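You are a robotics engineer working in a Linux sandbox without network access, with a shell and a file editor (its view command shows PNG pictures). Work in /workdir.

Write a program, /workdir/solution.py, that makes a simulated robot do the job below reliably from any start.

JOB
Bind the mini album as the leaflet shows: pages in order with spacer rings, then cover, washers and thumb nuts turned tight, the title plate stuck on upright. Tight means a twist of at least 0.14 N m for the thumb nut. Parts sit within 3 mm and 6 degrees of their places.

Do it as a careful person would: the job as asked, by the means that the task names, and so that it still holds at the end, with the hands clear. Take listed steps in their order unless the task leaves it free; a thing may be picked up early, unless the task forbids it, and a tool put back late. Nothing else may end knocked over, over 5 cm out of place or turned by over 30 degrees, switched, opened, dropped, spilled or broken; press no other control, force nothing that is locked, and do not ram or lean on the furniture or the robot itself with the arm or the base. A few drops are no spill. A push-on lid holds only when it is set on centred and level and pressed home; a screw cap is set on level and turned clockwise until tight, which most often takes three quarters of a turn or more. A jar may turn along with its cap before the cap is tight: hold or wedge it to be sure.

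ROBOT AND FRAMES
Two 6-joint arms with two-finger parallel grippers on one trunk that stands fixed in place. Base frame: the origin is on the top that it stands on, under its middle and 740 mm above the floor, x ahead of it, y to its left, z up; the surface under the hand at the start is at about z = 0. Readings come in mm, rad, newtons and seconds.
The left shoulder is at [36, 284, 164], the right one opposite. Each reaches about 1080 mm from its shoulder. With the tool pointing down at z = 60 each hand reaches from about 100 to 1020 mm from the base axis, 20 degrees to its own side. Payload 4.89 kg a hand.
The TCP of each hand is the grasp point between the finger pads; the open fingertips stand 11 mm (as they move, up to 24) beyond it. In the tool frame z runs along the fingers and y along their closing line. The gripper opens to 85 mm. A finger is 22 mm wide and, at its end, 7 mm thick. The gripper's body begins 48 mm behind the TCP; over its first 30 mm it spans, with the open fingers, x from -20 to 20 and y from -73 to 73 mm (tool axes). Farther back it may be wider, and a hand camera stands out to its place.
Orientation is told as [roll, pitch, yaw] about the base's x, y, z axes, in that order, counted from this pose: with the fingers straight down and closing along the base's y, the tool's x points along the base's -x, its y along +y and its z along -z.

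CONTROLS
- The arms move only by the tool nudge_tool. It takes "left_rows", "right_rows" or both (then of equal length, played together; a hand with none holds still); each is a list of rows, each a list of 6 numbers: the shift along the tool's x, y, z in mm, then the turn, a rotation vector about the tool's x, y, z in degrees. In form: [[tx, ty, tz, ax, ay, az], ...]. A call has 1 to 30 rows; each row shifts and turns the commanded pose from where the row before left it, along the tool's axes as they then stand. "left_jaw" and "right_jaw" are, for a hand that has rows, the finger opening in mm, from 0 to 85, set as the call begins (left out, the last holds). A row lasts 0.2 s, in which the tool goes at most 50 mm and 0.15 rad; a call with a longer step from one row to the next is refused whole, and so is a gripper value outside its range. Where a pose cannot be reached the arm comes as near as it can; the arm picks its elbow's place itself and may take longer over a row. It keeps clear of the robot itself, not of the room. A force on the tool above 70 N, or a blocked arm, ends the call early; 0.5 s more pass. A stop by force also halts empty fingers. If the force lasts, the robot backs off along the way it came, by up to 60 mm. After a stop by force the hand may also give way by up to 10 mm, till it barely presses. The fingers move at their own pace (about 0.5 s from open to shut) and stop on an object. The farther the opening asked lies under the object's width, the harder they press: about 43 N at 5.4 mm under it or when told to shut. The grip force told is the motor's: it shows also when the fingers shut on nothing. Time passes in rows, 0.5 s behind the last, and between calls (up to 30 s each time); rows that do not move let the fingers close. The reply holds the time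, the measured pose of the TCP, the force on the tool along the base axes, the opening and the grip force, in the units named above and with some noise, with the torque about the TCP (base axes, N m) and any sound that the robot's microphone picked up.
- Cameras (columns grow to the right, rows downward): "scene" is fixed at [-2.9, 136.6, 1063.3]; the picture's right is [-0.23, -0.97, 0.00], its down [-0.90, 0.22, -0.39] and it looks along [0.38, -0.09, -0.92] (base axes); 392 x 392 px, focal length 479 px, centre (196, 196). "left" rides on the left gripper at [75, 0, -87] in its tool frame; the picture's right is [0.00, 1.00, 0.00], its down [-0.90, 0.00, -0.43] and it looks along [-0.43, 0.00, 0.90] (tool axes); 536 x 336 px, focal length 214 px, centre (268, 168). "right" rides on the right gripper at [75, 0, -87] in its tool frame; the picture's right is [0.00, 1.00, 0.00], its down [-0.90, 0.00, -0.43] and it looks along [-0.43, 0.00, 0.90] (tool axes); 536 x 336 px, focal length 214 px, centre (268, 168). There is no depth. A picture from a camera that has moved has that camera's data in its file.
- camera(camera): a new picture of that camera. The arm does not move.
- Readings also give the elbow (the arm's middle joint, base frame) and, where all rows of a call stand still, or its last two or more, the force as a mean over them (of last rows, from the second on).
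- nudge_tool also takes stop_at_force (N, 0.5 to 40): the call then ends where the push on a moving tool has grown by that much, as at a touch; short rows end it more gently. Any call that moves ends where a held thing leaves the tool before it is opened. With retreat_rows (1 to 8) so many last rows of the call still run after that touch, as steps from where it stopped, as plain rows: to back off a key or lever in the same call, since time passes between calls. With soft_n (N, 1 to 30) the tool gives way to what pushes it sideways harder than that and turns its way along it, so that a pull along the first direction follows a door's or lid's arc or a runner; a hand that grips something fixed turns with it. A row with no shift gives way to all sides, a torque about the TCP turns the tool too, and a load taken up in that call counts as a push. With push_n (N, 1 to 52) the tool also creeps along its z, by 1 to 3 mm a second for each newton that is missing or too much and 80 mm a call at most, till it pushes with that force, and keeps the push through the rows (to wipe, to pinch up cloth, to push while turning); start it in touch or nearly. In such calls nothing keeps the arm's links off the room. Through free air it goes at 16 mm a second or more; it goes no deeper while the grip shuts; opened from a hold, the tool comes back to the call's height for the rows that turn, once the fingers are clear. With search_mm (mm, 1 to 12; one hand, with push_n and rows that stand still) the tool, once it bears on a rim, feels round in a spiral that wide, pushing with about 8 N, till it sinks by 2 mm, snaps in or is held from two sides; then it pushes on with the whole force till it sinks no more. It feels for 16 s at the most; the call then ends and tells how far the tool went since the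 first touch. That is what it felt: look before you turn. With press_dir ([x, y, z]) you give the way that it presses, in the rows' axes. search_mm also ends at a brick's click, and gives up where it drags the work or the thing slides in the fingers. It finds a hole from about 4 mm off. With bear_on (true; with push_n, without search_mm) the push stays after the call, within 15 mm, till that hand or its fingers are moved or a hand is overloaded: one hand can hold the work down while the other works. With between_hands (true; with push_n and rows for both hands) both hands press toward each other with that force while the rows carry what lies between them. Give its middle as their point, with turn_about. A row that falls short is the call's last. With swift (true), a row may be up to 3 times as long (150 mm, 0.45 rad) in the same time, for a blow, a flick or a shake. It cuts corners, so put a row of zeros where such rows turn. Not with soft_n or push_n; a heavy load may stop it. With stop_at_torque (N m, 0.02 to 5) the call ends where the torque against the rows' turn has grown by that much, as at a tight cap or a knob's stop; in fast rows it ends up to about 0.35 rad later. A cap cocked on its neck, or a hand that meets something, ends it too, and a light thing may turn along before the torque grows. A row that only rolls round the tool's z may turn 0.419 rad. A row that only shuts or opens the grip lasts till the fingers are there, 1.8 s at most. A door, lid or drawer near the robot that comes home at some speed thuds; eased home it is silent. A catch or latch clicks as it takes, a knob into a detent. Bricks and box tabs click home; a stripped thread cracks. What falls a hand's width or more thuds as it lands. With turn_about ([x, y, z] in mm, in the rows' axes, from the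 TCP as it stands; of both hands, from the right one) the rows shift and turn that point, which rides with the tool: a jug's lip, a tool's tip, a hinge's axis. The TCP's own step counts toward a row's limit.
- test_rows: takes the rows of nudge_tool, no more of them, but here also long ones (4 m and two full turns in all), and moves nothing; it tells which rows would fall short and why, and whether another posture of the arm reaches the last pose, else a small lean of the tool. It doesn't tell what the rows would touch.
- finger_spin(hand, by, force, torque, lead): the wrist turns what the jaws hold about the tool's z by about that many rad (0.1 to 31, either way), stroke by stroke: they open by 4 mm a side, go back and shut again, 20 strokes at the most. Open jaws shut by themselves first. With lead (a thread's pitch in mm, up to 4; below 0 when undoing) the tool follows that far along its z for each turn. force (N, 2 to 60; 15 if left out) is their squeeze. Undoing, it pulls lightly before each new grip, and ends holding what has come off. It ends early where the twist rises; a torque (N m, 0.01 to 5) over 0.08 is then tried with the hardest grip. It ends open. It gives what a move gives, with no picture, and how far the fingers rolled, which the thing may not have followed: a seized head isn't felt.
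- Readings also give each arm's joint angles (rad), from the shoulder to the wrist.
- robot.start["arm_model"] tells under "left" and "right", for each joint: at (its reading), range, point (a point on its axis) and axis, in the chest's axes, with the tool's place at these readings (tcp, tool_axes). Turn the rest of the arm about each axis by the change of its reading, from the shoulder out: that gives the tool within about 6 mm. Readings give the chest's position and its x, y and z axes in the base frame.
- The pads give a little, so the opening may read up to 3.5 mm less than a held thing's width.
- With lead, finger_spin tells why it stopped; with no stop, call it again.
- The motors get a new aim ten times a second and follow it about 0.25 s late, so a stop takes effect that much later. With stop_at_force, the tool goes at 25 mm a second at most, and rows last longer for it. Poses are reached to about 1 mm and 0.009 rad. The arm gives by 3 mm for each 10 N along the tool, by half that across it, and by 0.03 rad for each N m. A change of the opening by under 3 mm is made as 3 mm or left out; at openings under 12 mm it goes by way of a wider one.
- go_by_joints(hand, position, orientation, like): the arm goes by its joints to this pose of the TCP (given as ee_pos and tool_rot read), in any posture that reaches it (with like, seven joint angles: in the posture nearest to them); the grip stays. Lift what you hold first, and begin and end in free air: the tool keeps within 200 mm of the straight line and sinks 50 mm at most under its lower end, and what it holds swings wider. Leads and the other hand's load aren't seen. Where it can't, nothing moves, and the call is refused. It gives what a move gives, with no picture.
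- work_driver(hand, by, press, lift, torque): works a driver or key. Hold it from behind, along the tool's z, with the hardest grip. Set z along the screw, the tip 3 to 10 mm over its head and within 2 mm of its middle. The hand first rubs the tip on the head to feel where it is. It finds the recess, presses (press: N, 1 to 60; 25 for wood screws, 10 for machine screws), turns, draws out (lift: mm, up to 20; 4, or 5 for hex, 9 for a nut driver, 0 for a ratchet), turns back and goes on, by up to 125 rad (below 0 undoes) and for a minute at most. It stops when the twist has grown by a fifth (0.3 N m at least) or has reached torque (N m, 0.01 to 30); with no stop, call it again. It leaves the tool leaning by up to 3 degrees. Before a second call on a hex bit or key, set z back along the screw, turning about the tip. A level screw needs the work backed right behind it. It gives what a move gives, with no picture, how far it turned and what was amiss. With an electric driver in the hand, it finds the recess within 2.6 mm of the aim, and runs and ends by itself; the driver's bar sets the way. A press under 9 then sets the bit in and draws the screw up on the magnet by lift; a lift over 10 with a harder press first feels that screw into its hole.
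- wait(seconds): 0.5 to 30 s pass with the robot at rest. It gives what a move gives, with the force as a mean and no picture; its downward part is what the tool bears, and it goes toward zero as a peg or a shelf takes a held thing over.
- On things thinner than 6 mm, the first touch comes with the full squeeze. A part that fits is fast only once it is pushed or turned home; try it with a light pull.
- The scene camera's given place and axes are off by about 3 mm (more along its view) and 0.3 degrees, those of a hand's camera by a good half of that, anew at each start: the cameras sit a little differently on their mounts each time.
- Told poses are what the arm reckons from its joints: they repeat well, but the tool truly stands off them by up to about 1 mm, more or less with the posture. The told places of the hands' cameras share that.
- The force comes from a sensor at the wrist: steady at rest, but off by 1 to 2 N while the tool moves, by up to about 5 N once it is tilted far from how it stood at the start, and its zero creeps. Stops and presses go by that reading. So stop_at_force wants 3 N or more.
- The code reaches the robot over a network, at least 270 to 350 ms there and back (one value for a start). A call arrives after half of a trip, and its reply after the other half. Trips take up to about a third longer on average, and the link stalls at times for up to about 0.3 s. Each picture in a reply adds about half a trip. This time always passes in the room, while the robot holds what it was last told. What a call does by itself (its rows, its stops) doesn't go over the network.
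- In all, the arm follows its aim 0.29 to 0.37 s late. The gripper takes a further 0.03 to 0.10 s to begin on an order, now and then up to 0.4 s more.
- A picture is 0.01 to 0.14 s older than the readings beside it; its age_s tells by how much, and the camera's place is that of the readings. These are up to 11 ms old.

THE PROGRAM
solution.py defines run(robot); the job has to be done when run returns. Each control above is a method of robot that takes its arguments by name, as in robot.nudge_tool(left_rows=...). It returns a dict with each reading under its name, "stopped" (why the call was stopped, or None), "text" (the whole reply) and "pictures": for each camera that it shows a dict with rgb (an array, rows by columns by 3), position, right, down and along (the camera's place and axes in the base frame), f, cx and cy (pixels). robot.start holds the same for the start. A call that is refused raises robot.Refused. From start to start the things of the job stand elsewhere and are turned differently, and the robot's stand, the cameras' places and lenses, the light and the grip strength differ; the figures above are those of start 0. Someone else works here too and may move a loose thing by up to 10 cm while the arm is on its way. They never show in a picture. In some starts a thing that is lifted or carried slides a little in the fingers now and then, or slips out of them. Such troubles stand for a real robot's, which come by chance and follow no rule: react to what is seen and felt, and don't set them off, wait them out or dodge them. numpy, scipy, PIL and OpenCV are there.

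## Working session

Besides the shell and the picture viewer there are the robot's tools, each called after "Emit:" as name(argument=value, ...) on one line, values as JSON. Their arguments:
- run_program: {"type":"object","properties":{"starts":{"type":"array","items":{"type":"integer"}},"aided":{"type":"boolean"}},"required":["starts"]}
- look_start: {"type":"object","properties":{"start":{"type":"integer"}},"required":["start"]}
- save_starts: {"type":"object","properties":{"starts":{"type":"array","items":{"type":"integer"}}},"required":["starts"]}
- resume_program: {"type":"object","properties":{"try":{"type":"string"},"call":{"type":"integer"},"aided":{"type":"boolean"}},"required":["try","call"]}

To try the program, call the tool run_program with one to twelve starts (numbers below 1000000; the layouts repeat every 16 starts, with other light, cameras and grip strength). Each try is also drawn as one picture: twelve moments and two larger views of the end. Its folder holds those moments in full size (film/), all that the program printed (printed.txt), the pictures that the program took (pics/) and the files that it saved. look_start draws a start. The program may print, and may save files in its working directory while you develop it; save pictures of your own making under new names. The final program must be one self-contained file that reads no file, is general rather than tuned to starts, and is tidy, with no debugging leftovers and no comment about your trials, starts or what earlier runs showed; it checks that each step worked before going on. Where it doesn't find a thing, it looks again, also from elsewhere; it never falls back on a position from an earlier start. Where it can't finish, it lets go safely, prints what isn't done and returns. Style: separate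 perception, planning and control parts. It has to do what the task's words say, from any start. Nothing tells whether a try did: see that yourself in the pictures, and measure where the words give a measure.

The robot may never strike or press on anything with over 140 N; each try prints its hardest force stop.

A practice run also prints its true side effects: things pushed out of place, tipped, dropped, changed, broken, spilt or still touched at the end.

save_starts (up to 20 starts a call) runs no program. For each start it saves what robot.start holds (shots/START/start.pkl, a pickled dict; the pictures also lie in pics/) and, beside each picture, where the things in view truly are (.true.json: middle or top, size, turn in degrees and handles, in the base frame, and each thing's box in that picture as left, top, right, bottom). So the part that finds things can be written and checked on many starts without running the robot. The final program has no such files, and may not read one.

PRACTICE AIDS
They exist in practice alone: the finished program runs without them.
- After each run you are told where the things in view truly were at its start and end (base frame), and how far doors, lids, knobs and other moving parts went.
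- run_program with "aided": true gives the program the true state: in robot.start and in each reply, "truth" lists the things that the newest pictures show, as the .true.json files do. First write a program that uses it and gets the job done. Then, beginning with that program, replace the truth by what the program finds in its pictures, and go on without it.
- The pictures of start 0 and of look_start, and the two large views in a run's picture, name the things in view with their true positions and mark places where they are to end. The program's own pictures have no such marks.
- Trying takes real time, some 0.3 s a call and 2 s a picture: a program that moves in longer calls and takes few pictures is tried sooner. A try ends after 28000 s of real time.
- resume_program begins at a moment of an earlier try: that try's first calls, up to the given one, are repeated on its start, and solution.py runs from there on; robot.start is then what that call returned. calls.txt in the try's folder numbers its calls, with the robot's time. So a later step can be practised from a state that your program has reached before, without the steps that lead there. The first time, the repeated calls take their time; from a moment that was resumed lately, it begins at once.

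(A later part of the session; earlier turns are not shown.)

```bash
cd /workdir && cat src/c_perception.py
```

```text
# ======================================================================================
# Perception: views and the camera's mount
# ======================================================================================

COLOURS = {"wood": (0.25, 0.40), "orange": (0.72, 0.94), "green": (-0.14, 0.85), "yellow": (0.21, 0.99),
           "purple": (0.44, -0.52), "dark": (0.18, 0.04), "cream": (0.11, 0.25)}     # log(R/G), log(G/B)


@dataclass
class Calibration:
    """How a hand camera's told pose relates to the arm's readings and to where it truly sits."""
    shift: np.ndarray = field(default_factory=lambda: np.zeros(3))
    mount: Pose = field(default_factory=Pose)
    done: bool = False


class View:
    """One picture of a hand camera, with the geometry to measure in it."""

    def __init__(self, picture, tcp, jaw, calibration):
        self.rgb = np.ascontiguousarray(picture["rgb"], np.uint8)
        self.tone = self.rgb.astype(np.float32)
        self.f = picture["f"]
        self.centre = np.array([picture["cx"], picture["cy"]]) - 0.5
        self.told = Pose(picture["position"], np.column_stack([picture[k] for k in ("right", "down", "along")]))
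        self.tcp, self.jaw, self.calibration = np.array(tcp, float), jaw, calibration

    @property
    def camera(self):
        return self.told @ self.calibration.mount + self.calibration.shift

    @property
    def tool(self):
        return self.told @ CAMERA_ON_TOOL.inv() + self.calibration.shift

    def project(self, points):
        local = self.camera.inv()(points)
        return self.centre + self.f * local[..., :2] / np.maximum(local[..., 2:], 1e-3)

    def rays(self, pixels):
        """Unit directions through pixels, in the camera's own axes."""
        rays = np.column_stack([(pixels - self.centre) / self.f, np.ones(len(pixels))])
        return rays / np.linalg.norm(rays, axis=1, keepdims=True)

    def free(self):
        """Mask of the pixels that the hand itself doesn't cover."""
        mask = np.full(self.rgb.shape[:2], 255, np.uint8)
        for side in (-1, 1):
            rims = [[(x, side * y, z) for x in (-half, half) for y in (inner, outer)]
                    for z, half, inner, outer in finger_sections(self.jaw)]
            for a, b in zip(rims, rims[1:]):
                corners = np.clip(self.project(self.tool(a + b)), -4000, 4000)
                cv2.fillConvexPoly(mask, cv2.convexHull(np.int32(corners.round())), 0)
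        mask[PALM_ROW:] = 0
        return cv2.erode(mask, np.ones((3, 3), np.uint8), borderValue=0)

    def shows(self, point):
        column, row = self.project(point).round().astype(int)
        return 0 <= row < self.free.shape[0] and 0 <= column < self.free.shape[1] and self.free[row, column] > 0

    def on_plane(self, pixels, z):
        """Where the rays through pixels meet a level plane."""
        camera = self.camera
        rays = self.rays(np.asarray(pixels, float)) @ camera.R.T
        return camera.p + rays * ((z - camera.p[2]) / np.minimum(rays[:, 2], -1e-3))[:, None]

    def colours(self):
        """Number of the nearest entry of COLOURS for each pixel."""
        red, green, blue = np.moveaxis(np.log(cv2.GaussianBlur(self.tone, None, 0.8) + 12), 2, 0)
        gaps = np.array([(red - green - a) ** 2 + (green - blue - b) ** 2 for a, b in COLOURS.values()])
        is_dim = green < np.median(green[self.free > 0]) - 0.1
        gaps[list(COLOURS).index("dark")] += ~is_dim
        gaps[list(COLOURS).index("cream")] += is_dim
        return gaps.argmin(0)

    def sample(self, image, pixels, how=cv2.INTER_LINEAR):
        return cv2.remap(image, np.float32(pixels), None, how)


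def match_views(views):
    """Feature matches between all pairs of views, as (view numbers, rays) for either end."""
    sift = cv2.SIFT_create(contrastThreshold=0.015, enable_precise_upscale=True)
    found = []
    for view in views:
        grey = cv2.cvtColor(view.rgb, cv2.COLOR_RGB2GRAY)
        grey = np.uint8(np.clip(grey * (120.0 / max(np.median(grey), 20)), 0, 255))
        keys, looks = sift.detectAndCompute(grey, cv2.erode(view.free, np.ones((11, 11), np.uint8)))
        found.append((view.rays(np.array([k.pt for k in keys]).reshape(-1, 2)), looks))
    matches = []
    for i, j in itertools.combinations(range(len(views)), 2):
        (rays_i, looks_i), (rays_j, looks_j) = found[i], found[j]
        if min(len(rays_i), len(rays_j)) > 5:
            matches += [(i, j, *rays_i[a.queryIdx], *rays_j[a.trainIdx])
                        for a, b in cv2.BFMatcher().knnMatch(looks_i, looks_j, k=2) if a.distance < 0.7 * b.distance]
    matches = np.array(matches).reshape(-1, 8)
    return (matches[:, 0].astype(int), matches[:, 2:5]), (matches[:, 1].astype(int), matches[:, 5:8])


def crossing(o1, d1, o2, d2):
    """For pairs of rays: their gap, the sine of their angle, and how far along each they pass one another."""
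    normal = np.cross(d1, d2)
    sine = np.linalg.norm(normal, axis=1) + 1e-9
    range1, range2 = [(np.cross(o2 - o1, d) * normal).sum(1) / sine ** 2 for d in (d2, d1)]
    return ((o2 - o1) * normal).sum(1) / sine, sine, range1, range2


def calibrate(views):
    """Find the camera's mount that makes matched rays meet; tells whether that worked."""
    ends = match_views(views)
    places, axes = np.array([v.told.p for v in views]), np.array([v.told.R for v in views])

    def misses(x, keep):
        (o1, d1), (o2, d2) = [(places[n[keep]] + axes[n[keep]] @ x[:3],
                               np.einsum("nij,nj->ni", axes[n[keep]], rays[keep] @ spin(x[3:]).T)) for n, rays in ends]
        gap, sine, range1, range2 = crossing(o1, d1, o2, d2)
        pixels = gap / (np.hypot(range1, range2) + 1) * views[0].f
        return pixels, sine, np.minimum(range1, range2), o1[:, 2] + d1[:, 2] * range1

    x = np.zeros(6)
    for limit in (5.0, 1.0):
        pixels, sine, distance, height = misses(x, slice(None))
        keep = (abs(pixels) < limit) & (sine > 0.15) & (distance > 80) & (height > -15) & (height < 280)
        if keep.sum() < 150:
            return False
        x = least_squares(lambda y: np.r_[misses(y, keep)[0], y[:3] / 12, y[3:] / 0.02], x,
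                          loss="cauchy", f_scale=limit / 5, x_scale=[1, 1, 1, 0.004, 0.004, 0.004]).x
    calibration = views[0].calibration
    calibration.shift = calibration.shift + np.mean([v.tcp - v.tool.p for v in views], axis=0)
    calibration.mount, calibration.done = Pose(x[:3], spin(x[3:])), True
    return True


# ======================================================================================
# Perception: fitting a part's edges to pictures
# ======================================================================================

FAINT_EDGE = 0.025      # relative change per pixel below which an edge counts as grain


@dataclass(eq=False)
class Sighting:
    """A part's measured pose, and the share of each edge group that the pictures bear out."""
    kind: Kind
    pose: Pose
    shares: dict = field(default_factory=dict)
    seen: float = 0.0           # how much of the part lay in view, summed over the pictures

    @property
    def middle(self):
        return self.pose((0, 0, self.kind.size[2] / 2))

    @property
    def is_level(self):
        return self.pose.tilt < 10

    @property
    def score(self):
        return float(np.mean(list(self.shares.values()))) if self.shares else 0.0


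def measure_edges(view, kind, pose, span, skip):
    """Search across each of a part's edge samples for the picture's edge.

    Returns for the samples in view: their groups, the offsets (px), the edge strengths and how
    each offset changes with a small shift and turn of the part in its own axes.
    """
    placed = view.camera.inv() @ pose
    edges = kind.edges_seen_from(placed.inv().p)
    local = placed(edges["point"])
    depth = np.maximum(local[:, 2:], 1.0)
    pixels = view.centre + view.f * local[:, :2] / depth
    slopes = view.f / depth[:, None] * (placed.R.T[None, :, :2] - placed.R[2][None, :, None] * (local / depth)[:, None, :2])
    along = np.einsum("ni,nij->nj", edges["tangent"], slopes)
    along /= np.linalg.norm(along, axis=1, keepdims=True) + 1e-9
    across = along[:, ::-1] * [1, -1]
    across *= np.sign(np.einsum("ni,nij,nj->n", edges["normal"], slopes, across))[:, None]

    steps = np.arange(-math.ceil(2 * span) - 2, math.ceil(2 * span) + 3) / 2
    line = pixels[:, None] + steps[:, None] * across[:, None]
    free = view.sample(view.free, line, cv2.INTER_NEAREST) > 0
    inside = free[:, abs(steps) <= 1.5].all(1) & (edges["group"] != skip)
    left, middle, right = (view.sample(view.tone, line + s * along[:, None], cv2.INTER_CUBIC) for s in (-0.8, 0, 0.8))
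    profile = (left + middle + right) / 3
    fall = profile[:, :-2] - profile[:, 2:]
    change, sideways = np.linalg.norm(fall, axis=2), np.linalg.norm(left - right, axis=2)[:, 1:-1] / 1.6
    strength = change / (np.linalg.norm(profile.mean(1), axis=1)[:, None] + 30)
    strength *= (edges["contrast"][:, None] * fall.sum(2) >= 0) & free[:, 1:-1]

    before, here, after = strength[:, :-2], strength[:, 1:-1], strength[:, 2:]
    merit = here * (here >= before) * (here > after) / (1 + (steps[2:-2] / span) ** 2)
    pick = np.arange(len(edges)), merit.argmax(1)
    bend = np.maximum(2 * here[pick] - before[pick] - after[pick], 1e-6)
    offsets = steps[2:-2][pick[1]] + np.clip((after[pick] - before[pick]) / bend, -1, 1) / 4
    is_edge = (merit[pick] > 0) & (sideways < 0.7 * change)[:, 1:-1][pick]
    pull = np.einsum("nij,nj->ni", slopes, across)
    jacobian = np.hstack([pull, np.cross(edges["point"], pull)])
    return edges["group"][inside], offsets[inside], (here[pick] * is_edge)[inside], jacobian[inside]


def fit(kind, guess, views, slack, spans=(4, 3, 2, 2), skip=""):
    """Refine a part's pose; slack says how far it may be off along and about its own axes."""
    stiffness = 1 / np.maximum(np.r_[slack[:3], np.radians(slack[3:])], 1e-5) ** 2
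    pose = guess
    if not views:
        return Sighting(kind, guess)
    for span in (*spans, 2.5):
        groups, offsets, strengths, jacobian = map(
            np.concatenate, zip(*[measure_edges(view, kind, pose, span, skip) for view in views]))
        if len(groups) < 8:
            return Sighting(kind, guess)
        moved = guess.inv() @ pose
        moved = np.r_[moved.p, spin_vector(moved.R)]
        trust = np.clip(strengths / (3 * FAINT_EDGE), 0, 1) ** 2
        step = np.zeros(6)
        for scale in (span, span / 2, span / 3, span / 4):
            weights = trust / (1 + ((offsets - jacobian @ step) / scale) ** 2) ** 2
            step = np.linalg.solve((jacobian.T * weights) @ jacobian + np.diag(stiffness),
                                   (jacobian.T * weights) @ offsets - stiffness * moved)
        pose = pose @ Pose(step[:3], spin(step[3:]))
    tolerance = 0.8 + kind.waviness * np.linalg.norm(jacobian[:, :3], axis=1)
    agrees = (abs(offsets - jacobian @ step) < tolerance) & (strengths > FAINT_EDGE)
    shares = {str(g): float(agrees[groups == g].mean()) for g in set(groups) if (groups == g).sum() >= 6}
    return Sighting(kind, pose, shares, len(groups) / sum(map(len, kind.edges)))


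# ======================================================================================
# Perception: finding things
# ======================================================================================

def colour_blobs(view, kind, top):
    """Places and headings of patches that have a kind's colour and about its size at a height."""
    mask = np.uint8(is_coloured(view, kind.colour))
    if kind is PLATE:
        mask = cv2.morphologyEx(mask, cv2.MORPH_CLOSE, np.ones((3, 3), np.uint8))
    for contour in cv2.findContours(mask, cv2.RETR_LIST, cv2.CHAIN_APPROX_SIMPLE)[0]:
        if cv2.contourArea(cv2.convexHull(contour)) < 30:
            continue
        (x, y), (a, b), angle = cv2.minAreaRect(np.float32(view.on_plane(contour[:, 0], top)[:, :2]))
        if 0.65 < min(a, b) / kind.size[0] < 1.3 and 0.75 < max(a, b) / kind.size[1] < 1.2:
            yield np.array([x, y, top]), 0.0 if kind.is_round else wrap(angle + (90 if a > b else 0), 180)


def plan_view(view, image, middle, half, z, how=cv2.INTER_LINEAR):
    """An image of a view, redrawn as a level square seen from above: x by columns, y by rows, 1 mm each."""
    camera = view.camera.inv()
    lens = np.array([[view.f, 0, view.centre[0]], [0, view.f, view.centre[1]], [0, 0, 1]])
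    warp = lens @ np.column_stack([camera.R[:, 0], camera.R[:, 1], camera((middle[0] - half, middle[1] - half, z))])
    return cv2.warpPerspective(image, warp, (2 * half, 2 * half), flags=how | cv2.WARP_INVERSE_MAP)


def peaks(response, floor, view, middle, half, z):
    """Places of a plan's local maxima that the view doesn't see at too flat an angle."""
    rows, columns = np.nonzero((response > floor) & (response == cv2.dilate(response, np.ones((11, 11), np.uint8))))
    points = np.column_stack([middle[0] - half + columns, middle[1] - half + rows, np.full(len(rows), z)])
    return points[np.linalg.norm((points - view.camera.p)[:, :2], axis=1) < 1.6 * (view.camera.p[2] - z)]


def is_coloured(view, *names):
    return np.float32(np.isin(view.colours, [list(COLOURS).index(name) for name in names]) & (view.free > 0))


def dark_holes(view, middle, half, z):
    """Places where a small dark spot lies in a wood or brass coloured face."""
    light = np.log(np.maximum(plan_view(view, view.tone[..., :2].mean(2), middle, half, z, cv2.INTER_CUBIC), 0) + 12)
    light = cv2.GaussianBlur(light, None, 0.9)
    face = plan_view(view, is_coloured(view, "wood", "yellow", "cream"), middle, half, z)
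    around = [np.roll(light, (round(5.2 * math.sin(a)), round(5.2 * math.cos(a))), (0, 1))
              for a in np.arange(8) * np.pi / 4]
    return peaks((np.min(around, axis=0) - light) * (cv2.blur(face, (13, 13)) > 0.7), 0.09, view, middle, half, z)


def best_views(views, point, count=5):
    """The views that show a point from nearest by."""
    return sorted((v for v in views if v.shows(point)), key=lambda v: np.linalg.norm(v.camera.p - point))[:count]


def find_board(views):
    """The board's pose, found from the back cover that is fixed on it; None if it isn't seen."""
    guesses = [flat(p - (0, 0, BACK.size[2]), yaw) @ BACK_ON_BOARD.inv()
               for view in views for p, yaw in colour_blobs(view, BACK, BOARD.size[2] + BACK.size[2])]
    fits = [fit(BOARD, guess, views, (10, 10, 0, 0, 0, 3), spans=(9, 6, 4, 2)) for guess in guesses]
    best = max(fits, key=lambda s: s.score * min(s.seen, 0.4), default=None)
    return best.pose if best and best.score > 0.6 and best.seen > 0.25 else None


def refine_board(board, views):
    """The board's heading from its long edges, and its place from the crisper outline of the back cover."""
    board = fit(BOARD, board, views, (10, 10, 0, 0, 0, 3)).pose
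    back = fit(BACK, board @ BACK_ON_BOARD, best_views(views, board.p, 8), (3, 3, 0, 0, 0, 0))
    return back.pose @ BACK_ON_BOARD.inv()


def surface_height(board, point):
    """Height of the board or of the table under a point."""
    x, y, _ = board.inv()(point)
    return board.p[2] + BOARD.size[2] * (abs(x) < BOARD.size[0] / 2 and abs(y) < BOARD.size[1] / 2)


def behind_leaflet(board, view, point):
    """Whether the leaflet, with its drawings of the parts, is what a view shows at a point."""
    eye, far = board.inv()([view.camera.p, point])
    ahead = [(p[0] - LEAFLET_FOOT) * LEAFLET_HEIGHT - p[2] * LEAFLET_RUN for p in (eye, far)]
    if ahead[0] >= 0 or ahead[1] <= 0:
        return False
    return abs((eye + (far - eye) * ahead[0] / (ahead[0] - ahead[1]))[1]) < LEAFLET_HALF_WIDTH + 3


def is_upright(plate, views):
    """Whether the title reads upright in the plate's frame: its tall letters leave the top band lighter."""
    grid = np.stack(np.meshgrid(np.arange(-7, 7.1, 0.5), np.arange(-21, 21.1, 0.5), [PLATE.size[2]], indexing="ij"), -1)
    light = sum(view.sample(view.tone, view.project(plate(grid[:, :, 0]))).mean((1, 2)) for view in views)
    return light[17:22].mean() > light[7:12].mean()


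def fit_flat_part(kind, yaw, place, floor, views):
    """Best fit of a part that lies on the floor or on a pedestal, either way round."""
    yaws = [yaw] if kind.is_round or kind is PLATE else [yaw, yaw + 180]
    slack = (6, 6, 4, 0, 0, 0 if kind.is_round else 8)
    best = max((fit(kind, flat((*place[:2], floor + lift), a), views, slack, spans=(6, 4, 3, 2))
                for lift in (PEDESTAL, 0) for a in yaws), key=lambda s: s.score)
    if kind is PLATE and not is_upright(best.pose, views):
        best.pose = best.pose @ flat((0, 0, 0), 180)
    return best


def fit_lying_disc(place, floor, views):
    """Best fit of a ring or a nut that lies on its face with its hole at a place."""
    return max((fit(kind, flat((*place[:2], floor)), views, (3, 3, 3, 0, 0, 0)) for kind in (RING, NUT)),
               key=lambda s: s.score)


def fit_tilted_disc(place, floor, views):
    """Best fit of a ring or a nut that leans on something or stands on its rim, with its hole at a place."""
    axes = [(45, heading) for heading in range(0, 360, 60)] + [(90, heading) for heading in range(0, 360, 40)]
    fits = [fit(kind, flat(place, heading) @ Pose(R=turn("y", tilt)) @ Pose((0, 0, -kind.size[2])),
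                views, (5, 5, 5, 25, 25, 0), spans=(4, 3)) for kind in (RING, NUT) for tilt, heading in axes]
    fits = [fit(s.kind, s.pose, views, (3, 3, 3, 15, 15, 0)) for s in sorted(fits, key=lambda s: -s.score)[:4]]
    return max(fits, key=lambda s: s.score * (1 < s.middle[2] - floor < s.kind.size[0]))


def fit_again(part, views, spans=(4, 3, 2, 2)):
    """A part's pose measured anew near where it was seen."""
    lean = 15 * (not part.is_level)
    return fit(part.kind, part.pose, views, (4, 4, 1 + lean / 5, lean, lean, 4 * (not part.kind.is_round)), spans)


def fit_in_hand(kind, hold, view):
    """Where a held part sits in the tool's frame, given about where it should."""
    part = fit(kind, view.tool @ hold, [view], (2, 2, 0, 0, 0, 0 if kind.is_round else 0.5), spans=(5, 3, 2, 2))
    part.pose = view.tool.inv() @ part.pose
    return part


def covers(sighting, point, margin=0.0):
    """Whether a point lies over a part's footprint."""
    x, y, _ = sighting.pose.inv()((*point[:2], sighting.pose.p[2]))
    size = sighting.kind.size
    if sighting.kind.is_round:
        return math.hypot(x, y) < size[0] / 2 + margin
    return abs(x) < size[0] / 2 + margin and abs(y) < size[1] / 2 + margin


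def is_sure(sighting, least=0.6):
    return sighting.score > least and sighting.seen > 0.6 and min(sighting.shares.values()) > least - 0.2


def clusters(points, reach=5.0):
    """Middles and sizes of the groups that points form, the largest first."""
    groups = []
    for near in sorted(np.linalg.norm(points[:, None] - points, axis=2) < reach, key=lambda row: -row.sum()):
        middle = points[near].mean(0)
        if all(np.linalg.norm(middle - other) > reach for other, _ in groups):
            groups.append((middle, near.sum()))
    return groups


def find_parts(views, board, kinds, middle, half, known=(), tilted=False):
    """Loose parts of some kinds in a square around a point, apart from the known things."""
    found = []
    top = board.p[2] + BOARD.size[2]

    def witnesses(point):
        return best_views([v for v in views if not behind_leaflet(board, v, point)], point)

    def is_new(point):
        return max(abs(point[:2] - middle[:2])) < half and not any(covers(s, point, 2) for s in [*known, *found])

    def accept(sightings, least):
        for sighting in sorted(sightings, key=lambda s: -s.score):
            if is_sure(sighting, least) and is_new(sighting.middle):
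                found.append(sighting)

    def fits(fit_part, places):
        return [fit_part(p, surface_height(board, p), witnesses(p)) for p in places if is_new(p) and witnesses(p)]

    for kind, view in itertools.product([k for k in LOOSE_KINDS if k in kinds and k.colour], views):
        for place, yaw in colour_blobs(view, kind, top + PEDESTAL / 2 + kind.rise):
            if not behind_leaflet(board, view, place):
                accept(fits(functools.partial(fit_flat_part, kind, yaw), [place]), 0.55)
    if RING not in kinds and NUT not in kinds:
        return found

    holes = [(view.camera.p, spot) for view in views for spot in dark_holes(view, middle, half + 20, top + 5)
             if is_new(spot) and not behind_leaflet(board, view, spot - (0, 0, top + 5))]
    eyes, spots = np.reshape(holes, (-1, 2, 3)).transpose(1, 0, 2)
    rays = (spots - eyes) / np.linalg.norm(spots - eyes, axis=1, keepdims=True)
    heights = np.array([surface_height(board, spot) + 9 for spot in spots])
    groups = clusters(eyes + rays * ((heights - eyes[:, 2]) / rays[:, 2])[:, None])[:80]
    accept(fits(fit_lying_disc, [place for place, votes in groups if len(witnesses(place)) <= 3 * votes]), 0.6)
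    if tilted:
        i, j = np.nonzero(np.triu(np.linalg.norm(spots[:, None] - spots, axis=2) < 25, 1))
        gap, sine, along, _ = crossing(eyes[i], rays[i], eyes[j], rays[j])
        groups = clusters((eyes[i] + rays[i] * along[:, None])[(abs(gap) < 2) & (sine > 0.15)])
        accept(fits(fit_tilted_disc, [p for p, _ in groups if 4 < p[2] - surface_height(board, p) < 18]), 0.6)
    return found
```

```bash
cd /workdir && cat src/d_planning.py src/e_control.py
```

```text
# ======================================================================================
# Planning: free space
# ======================================================================================

TRAVEL_HEIGHT = 122.0       # TCP height at which the fingers and their load clear the posts
JAW_ROOM = 11.0             # how much wider than a part the fingers stand around it


@dataclass
class Block:
    """An upright obstacle whose footprint is a rectangle with rounded corners."""
    pose: Pose
    half: tuple
    top: float
    radius: float = 0.0
    margin: float = 5.0         # the room that the hand likes to leave around it
    is_certain: bool = True

    def distance(self, points):
        """How far beside it the nearest of those points stays that don't pass over it."""
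        beyond = abs(self.pose.inv()(points[points[:, 2] < self.top + 0.5])[:, :2]) - self.half + self.radius
        gaps = np.linalg.norm(np.maximum(beyond, 0), axis=1) + np.minimum(beyond.max(1), 0) - self.radius
        return gaps.min(initial=np.inf)


def block_around(part):
    half = np.array(part.kind.size[:2]) / 2
    top = part.middle[2] + (part.kind.size[2] / 2 if part.is_level else half[0] + 1)
    return Block(flat(part.middle, part.pose.yaw), half, top, radius=half[0] * part.kind.is_round)


@functools.lru_cache
def hand_points(jaw):
    """Points on the fingers, the gripper's body, the camera and the wrist, in the tool's frame."""
    def grid(xs, ys, z):
        return [(x, y, z) for x in xs for y in ys]

    points = []
    for z, half, inner, outer in finger_sections(jaw)[:-1]:
        points += grid(np.linspace(-half, half, 5), (-outer, -inner, inner, outer), z)
    points += grid((-20, 0, 20), np.linspace(-73, 73, 7), -48) + grid((50, 75, 102), (-25, 0, 25), -66)
    points += [(radius * math.cos(a), radius * math.sin(a), z)
               for radius, z in ((45, -78), (66, -190)) for a in np.arange(12) * np.pi / 6]
    return np.array(points)


def lowest_point(pose, jaw):
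    return pose(hand_points(jaw))[:, 2].min()


class Layout:
    """What is known of the workplace: the board, what stands around it, and the loose parts."""

    def __init__(self, board):
        self.board = board
        self.loose = []
        self.back = Sighting(BACK, board @ BACK_ON_BOARD)
        self.fixtures = [Block(board, np.array(BOARD.size[:2]) / 2, BOARD.size[2], margin=3),
                         Block(self.back.pose, np.array(BACK.size[:2]) / 2 + 6, STUD_TOP + 4),
                         Block(board @ Pose((WALL_X + 200, 0, 0)), (200, 1000), 2000, margin=20)]
        for top in np.arange(10, LEAFLET_HEIGHT + 10, 10):
            depth = LEAFLET_RUN * (1 - (top - 10) / LEAFLET_HEIGHT)
            self.fixtures.append(Block(board @ Pose((LEAFLET_FOOT + LEAFLET_RUN - depth / 2, 0, 0)),
                                       (depth / 2, LEAFLET_HALF_WIDTH), top, margin=10))
        for side in (-1, 1):        # other people's things lie beside the board
            self.fixtures.append(Block(board @ Pose((0, side * 500, 0)), (220, 135), 120, margin=10, is_certain=False))

    def add(self, parts):
        self.loose += parts
        self.fixtures += [Block(p.pose, np.array(p.kind.size[:2]) / 2 - 3, p.pose.p[2] - 1) for p in parts
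                          if p.is_level and p.pose.p[2] > surface_height(self.board, p.pose.p) + PEDESTAL / 2]

    def obstacles(self, without=None):
        fixtures = [b for b in self.fixtures if without is None or apart(b.pose.p, without.pose.p) > 5]
        return fixtures + [block_around(p) for p in self.loose if p is not without]

    @property
    def home(self):
        return tool((*self.board.p[:2], 170))

    def route(self, start, goal):
        """Up, across and down again, keeping in front of the leaflet on the way."""
        ends = [pose.at_height(max(pose.p[2], TRAVEL_HEIGHT)) for pose in (start, goal)]
        gates = [pose + self.board.R[:, 0] * min(0, LEAFLET_FOOT - 25 - self.board.inv()(pose.p)[0]) for pose in ends]
        return [ends[0], *gates, ends[1], goal]


def crowding(pose, jaw, blocks):
    """How badly the hand would be hemmed in at a pose; infinite where it would touch something."""
    points, cost = pose(hand_points(jaw)), 0.0
    for block in blocks:
        distance = block.distance(points)
        if distance < 0.7 and block.is_certain:
            return math.inf
        cost += max(0.0, 1 - distance / block.margin) * (10 if block.is_certain else 1)
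    return cost


# ======================================================================================
# Planning: where to look from, how to grasp, where to set down
# ======================================================================================

# Views of the workplace: x and y of the target on the board, distance, yaw, lean, roll.
ALBUM_ORBIT = [(0, 0, 300, 0, 0, 0), (10, 0, 200, -60, 0, 0), (10, 0, 200, -120, 0, 0), (10, 0, 210, 0, -25, 0),
               (10, 0, 200, 0, 0, 20), (10, 0, 200, 0, 15, -20), (10, 0, 200, 60, 0, 0), (10, 0, 200, 120, 0, 0),
               (-20, 250, 310, 90, 15, 0)]
SURVEY = [ALBUM_ORBIT[0], (-170, 0, 300, 0, -25, 0), (-170, -170, 300, -20, -25, 0), (-20, -250, 310, -90, 15, 0),
          (150, -260, 320, -60, 15, 0), *ALBUM_ORBIT[1:-1], (-150, 200, 320, 120, 15, 0), ALBUM_ORBIT[-1],
          (150, 260, 320, 60, 15, 0)]
SECOND_SURVEY = [(x, y, 240, yaw, lean, 0) for x, y, yaw, lean in (
    (100, 130, 0, 0), (110, 300, 45, 10), (220, 290, 80, 10), (-30, 330, 30, -10), (-130, 230, 0, -30),
    (-230, 130, 0, -35), (-90, 80, 0, -10), (-220, -40, 0, -30), (-90, -100, 0, -10), (-200, -200, -20, -25),
    (-60, -300, -45, 0), (110, -300, -60, 10), (220, -290, -80, 10), (100, -130, 0, 0), (90, 0, 0, 0))]
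OVERVIEWS = [tool((380, 40, 320)), tool((380, 160, 340)), tool((380, -80, 340)), tool((450, 40, 380), lean=10)]


def look_pose(target, distance, yaw=0.0, lean=0.0, roll=0.0):
    """Tool pose whose camera has a point in the clear part of its picture."""
    R = tool((0, 0, 0), yaw, lean, roll).R
    return Pose(np.asarray(target) - R @ (CAMERA_ON_TOOL.p + distance * CLEAR_GAZE), R)


def survey_poses(board, views):
    return [look_pose(board((x, y, BOARD.size[2])), *rest) for x, y, *rest in views]


def search_poses(layout, point):
    """Poses with room for the hand from which the surroundings of a point are seen."""
    target = (*point[:2], BOARD.size[2])
    poses = [look_pose(target, 250, yaw, lean) for yaw, lean in
             ((-70, 10), (-35, -20), (0, 10), (0, -25), (35, -20), (70, 10), (115, 20))]
    return [pose for pose in poses if crowding(pose + (0, 0, -20), 85, layout.fixtures) < 1]


def album_poses(album, level):
    """Two poses from which the top of the stack is seen from almost straight above."""
    return [tool(album((30, y, max(level + 80, TRAVEL_HEIGHT))), album.yaw) for y in (28, -28)]


def park_pose(side, swing=0.0):
    """An arm's waiting pose, high up; a swing inward takes its shoulder out of the other arm's way."""
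    x, y, _ = turn("z", -swing) @ (430, -133, 0)
    sign = 1 if side == "left" else -1
    return tool((60 + x, sign * (420 + y), 600), -sign * swing)


@dataclass(eq=False)
class Grasp:
    """A way to take a part: the tool's yaw and lean, and how far toward the camera the part lies in the fingers."""
    part: Sighting
    floor: float
    yaw: float
    lean: float = 0.0
    shift: float = 0.0

    @property
    def opening(self):
        return self.part.kind.grip_width + JAW_ROOM

    @property
    def pose(self):
        kind, part = self.part.kind, self.part
        yaw = self.yaw if kind.is_round else self.yaw + wrap(part.pose.yaw + 90 - self.yaw, 180)
        middle = tool(part.pose((kind.grip_x, 0, kind.size[2] / 2)), yaw, self.lean)
        pose = middle @ Pose((-self.shift, 0, 0))
        tips = max((part.pose.p[2] if part.is_level else self.floor) + kind.grip_tips, self.floor + 1.3)
        return pose @ Pose((0, 0, (tips - lowest_point(pose, kind.grip_width)) / pose.R[2, 2]))

    @property
    def hold(self):
        """The part's pose in the tool's frame; a round part that lies level is counted as turned with the tool."""
        part = self.part
        return self.pose.inv() @ (flat(part.pose.p, self.yaw) if part.kind.is_round and part.is_level else part.pose)

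    @property
    def suits_album(self):
        """A ring has to sit toward the pads' front edge, which else would meet the page's photo."""
        is_centred = 1 <= self.shift <= 4 if self.part.kind is RING else self.shift == 0
        return is_centred and self.part.is_level and self.lean == 0

    def look_poses(self, is_cramped):
        return [self.pose @ Pose((0 if is_cramped else -45, 0, -95)), self.pose + (0, 0, 35)]


def plan_grasps(layout, part):
    """For each yaw and lean that leaves the hand room, the best grasp of a part; the best of all first."""
    if not part.kind.is_round:
        headings, shifts = [(wrap(part.pose.yaw + side), 0) for side in (90, -90)], (0,)
    elif part.is_level:
        leans = (0, -18, 18) if isinstance(part.kind, Cylinder) else (0,)
        headings = [(yaw, lean) for lean in leans for yaw in range(-150, 151, 30 if lean else 15)]
        shifts = (1.5, 4, -5, 6.5) if part.kind is RING else (0, -4, 4)
    else:
        axis = math.degrees(math.atan2(part.pose.R[1, 2], part.pose.R[0, 2]))
        headings = [(wrap(axis + aside + about), 0) for aside in (0, -10, 10, -20, 20) for about in (0, 180)]
        shifts = range(-8, 9)
    blocks, floor, ranked = layout.obstacles(without=part), surface_height(layout.board, part.middle), []

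    def cost(grasp):
        askew = 0 if part.is_level else 20 * abs(grasp.hold.R[1, 2])
        return (crowding(grasp.pose, grasp.opening, blocks) + abs(grasp.yaw - 1) / 60 + abs(grasp.lean) / 3
                + 0.7 * abs(grasp.shift) + 15 * (not grasp.suits_album) + askew)

    for yaw, lean in headings:
        ranked.append(min(((cost(g), g) for g in (Grasp(part, floor, yaw, lean, s) for s in shifts)), key=first))
    return [grasp for price, grasp in sorted(ranked, key=first) if price < math.inf]


def plan_set_downs(layout, grasp):
    """Tool poses that leave a held part lying flat: where it came from, or on a free spot of the board."""
    kind, hold = grasp.part.kind, grasp.hold
    if not isinstance(kind, Cylinder):
        return [grasp.pose]
    lean = min((0, -20, 20, -45), key=lambda a: max((tool((0, 0, 0), lean=a) @ hold).tilt, 35) + abs(a) / 10)
    R, blocks, ranked = tool((0, 0, 0), lean=lean).R, layout.obstacles(), []
    lowest = min(lowest_point(Pose(R=R), kind.grip_width), (R @ hold.p)[2])
    for x, y in itertools.product(range(-110, 111, 20), range(-130, 131, 20)):
        spot = layout.board((x, y, BOARD.size[2] + 1))
        room = min(block.distance(spot[None]) for block in blocks)
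        pose = Pose(spot - R @ hold.p, R).at_height(spot[2] - lowest)
        ranked.append((crowding(pose, grasp.opening, blocks) - min(room, 50) + math.hypot(x + 70, y) / 30, pose))
    return [pose for cost, pose in sorted(ranked, key=first)[:12] if cost < math.inf]


# ======================================================================================
# Control: one arm
# ======================================================================================

STILL = [0.0] * 6
MOST_ROWS = 30


class Mishap(Exception):
    """Something went wrong that another attempt may mend."""


class Arm:
    """Moves an arm through poses of the base frame, keeping track of its commanded pose."""

    def __init__(self, robot, side):
        self.robot, self.side, self.reply = robot, side, robot.start
        self.aim = self.pose
        self.calibration = Calibration()

    def reading(self, name):
        return self.reply[f"{self.side}_{name}"]

    @property
    def pose(self):
        return Pose(self.reading("ee_pos"), Rotation.from_euler("xyz", self.reading("tool_rot")).as_matrix() @ FINGERS_DOWN)

    @property
    def opening(self):
        return self.reading("gripper_width")

    def look(self):
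        picture = self.robot.camera(camera=self.side)["pictures"][self.side]
        return View(picture, self.pose.p, self.opening, self.calibration)

    def rows_along(self, path, step=45.0, swing=0.13):
        """Rows that lead through poses in straight lines; large turns go by way of yaw 0, not of 180."""
        rows, start = [], self.aim
        for goal in path:
            halfway = [tool((start.p + goal.p) / 2, (start.yaw + goal.yaw) / 2)] * (abs(start.yaw - goal.yaw) > 150)
            for end in halfway + [goal]:
                shift, twist = start.R.T @ (end.p - start.p), spin_vector(start.R.T @ end.R)
                count = math.ceil(max(np.linalg.norm(shift) / step, np.linalg.norm(twist) / swing) - 1e-6)
                rows += [np.r_[spin(twist * i / count).T @ shift / count, np.degrees(twist) / count].tolist()
                         for i in range(count)]
                start = end
        return rows or [STILL]

    def can_reach(self, *path):
        try:
            reply = self.robot.test_rows(**{f"{self.side}_rows": self.rows_along(path, 400, 1.5)})
        except self.robot.Refused:
            return False
        return "every row is in reach" in reply["text"]

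    def play(self, rows, jaw=None, **options):
        """Run rows; gives the reason if they were stopped."""
        if jaw is not None:
            options[f"{self.side}_jaw"] = float(np.clip(jaw, 0, 85))
        for n in range(0, len(rows), MOST_ROWS):
            self.reply = self.robot.nudge_tool(**{f"{self.side}_rows": rows[n:n + MOST_ROWS]}, **options)
            if self.reply["stopped"]:
                break
        return self.reply["stopped"]

    def give_up_move(self, reason):
        self.aim = self.pose
        raise Mishap(f"the {self.side} arm stopped: {reason}")

    def move(self, *path, jaw=None):
        """Go through poses where nothing is to be touched."""
        stop, goal = self.play(self.rows_along(path) + [STILL], jaw), path[-1]
        error, twist = self.pose.p - goal.p, spin_vector(self.pose.R @ goal.R.T)
        if stop or max(abs(error)) > 3 or max(abs(twist)) > 0.03:
            self.give_up_move(stop or "it fell short")
        gain = 0.2 * (np.linalg.norm(self.reading("ft_force")) < 2.5)
        self.aim = Pose(goal.p + gain * error, spin(gain * twist) @ goal.R)

    def lower(self, z, step=0.6, force=3.0):
        """Go straight down to a height, by steps that set the pace; tells whether something was touched."""
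        if z > self.aim.p[2]:
            return False
        stop = self.play(self.rows_along([self.aim.at_height(z)], step), stop_at_force=force)
        if stop and "as much" not in stop:
            self.give_up_move(stop)
        self.aim = self.aim.at_height(self.pose.p[2] if stop else z)
        return bool(stop)

    def set_jaw(self, opening):
        if self.play([STILL] * 3, opening):
            self.aim = self.pose

    def push(self, rows, force):
        """Run rows that end where they began while bearing down with a force."""
        stop = self.play(rows, push_n=force)
        if stop:
            self.give_up_move(stop)
        self.aim = self.aim.at_height(self.pose.p[2])

    def spin_nut(self, pitch):
        """Turn a nut clockwise stroke by stroke; tells whether it has come to bear."""
        self.reply = self.robot.finger_spin(hand=self.side, by=31, force=15, torque=0.2, lead=pitch)
        self.aim = self.pose
        return bool(self.reply["stopped"])


# ======================================================================================
# Control: handling the parts
# ======================================================================================

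SEARCH_PATTERN = [(0, 0, 0)] + [(radius * math.cos(a), radius * math.sin(a), 0)
                                for radius, start in ((1.4, 0), (2.4, 30), (2.8, 0))
                                for a in np.radians(np.arange(start, 360, 60))]
THREAD_PITCH = 0.8
TIGHT_TWIST, FINAL_TWIST = 0.14, 0.19       # N m: what the job asks for, and what is aimed at
STICKING_FORCE = 20.0


def is_gripping(arm, kind):
    return abs(arm.opening - kind.grip_width) < 2


def take(arm, grasp):
    """Lower the open fingers around a part, close them and check that it is between them."""
    pose, kind = grasp.pose, grasp.part.kind
    arm.move(pose + (0, 0, kind.size[2] + 8))
    if arm.lower(pose.p[2], step=2.0, force=5) and arm.aim.p[2] > pose.p[2] + 1:
        raise Mishap("the fingers met something on their way down")
    if kind is PLATE:
        arm.set_jaw(kind.grip_width + 4)
    arm.set_jaw(kind.grip_width - kind.squeeze)
    if not is_gripping(arm, kind):
        arm.set_jaw(grasp.opening)
        raise Mishap("the fingers didn't close on it")


def let_go(arm, kind):
    arm.set_jaw(kind.grip_width + 8)
    arm.move(arm.aim @ Pose((0, 0, -25)))


def wiggle(arm, radius):
    """Circle under a light push, so that a part caught on a post's shoulder drops over it."""
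    t = np.arange(21)
    spiral = np.minimum(t / 18 * radius, (20 - t) / 2)[:, None] * np.column_stack([np.cos(0.9 * t), np.sin(0.9 * t)])
    arm.push([[*shift, 0, 0, 0, 0] for shift in np.diff(spiral, axis=0).tolist()], 2.5)


def find_studs(arm, pose, height):
    """Feel the held part's holes onto the studs, whose ends it meets with the TCP at a height."""
    for offset in SEARCH_PATTERN:
        arm.move(arm.aim.at_height(height + 2.5), (pose + offset).at_height(height + 2.5))
        if not arm.lower(height - 3.5):
            return
    raise Mishap("its holes didn't find the studs")


def slide_down(arm, shoulder, seat):
    """Slide the held part over the posts' shoulders and down to its seat, both given as TCP heights."""
    arm.lower(shoulder + 2, step=2.0, force=5)
    for radius in (0.8, 1.2, 1.5, 1.9, 1.2, 1.9):
        is_caught = (arm.lower(max(shoulder - 3.5, seat + 2)) or arm.lower(seat + 3.5, step=2.5, force=5)
                     or arm.lower(seat - 4, step=0.7))
        if not is_caught:
            raise Mishap("nothing was felt at its seat")
        if arm.aim.p[2] < seat + 1.5:
            return
        wiggle(arm, radius)
    raise Mishap("it stuck on the posts")


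def twist_tight(arm, pose):
    """Grip a nut hard and turn it in small steps up to the final twist; gives the twist that it bore."""
    arm.move(pose @ Pose(R=turn("z", -45)), jaw=NUT.grip_width + JAW_ROOM)
    arm.set_jaw(0)
    twists = [0.0, 0.0]
    if is_gripping(arm, NUT):
        idle = arm.reading("torque")[2]
        while len(twists) < 36 and min(twists[-2:]) < FINAL_TWIST:
            degrees = 1.0 if twists[-1] > TIGHT_TWIST + 0.03 or len(twists) < 6 else 3.0
            arm.play([[0, 0, 0, 0, 0, degrees], STILL])
            arm.aim = arm.aim @ Pose(R=turn("z", degrees))
            twists.append(arm.reading("torque")[2] - idle)
    arm.set_jaw(NUT.grip_width + JAW_ROOM)
    return max(map(min, zip(twists, twists[1:])))


def press_on(arm, pose):
    """Press with the shut fingertips, which meet the work with the tool at a pose."""
    arm.move(pose + (0, 0, 5))
    if not arm.lower(pose.p[2] - 3):
        raise Mishap("nothing was felt under the fingertips")
    arm.push([STILL] * 20, STICKING_FORCE)
    arm.move(arm.aim.at_height(pose.p[2] + 5))
```

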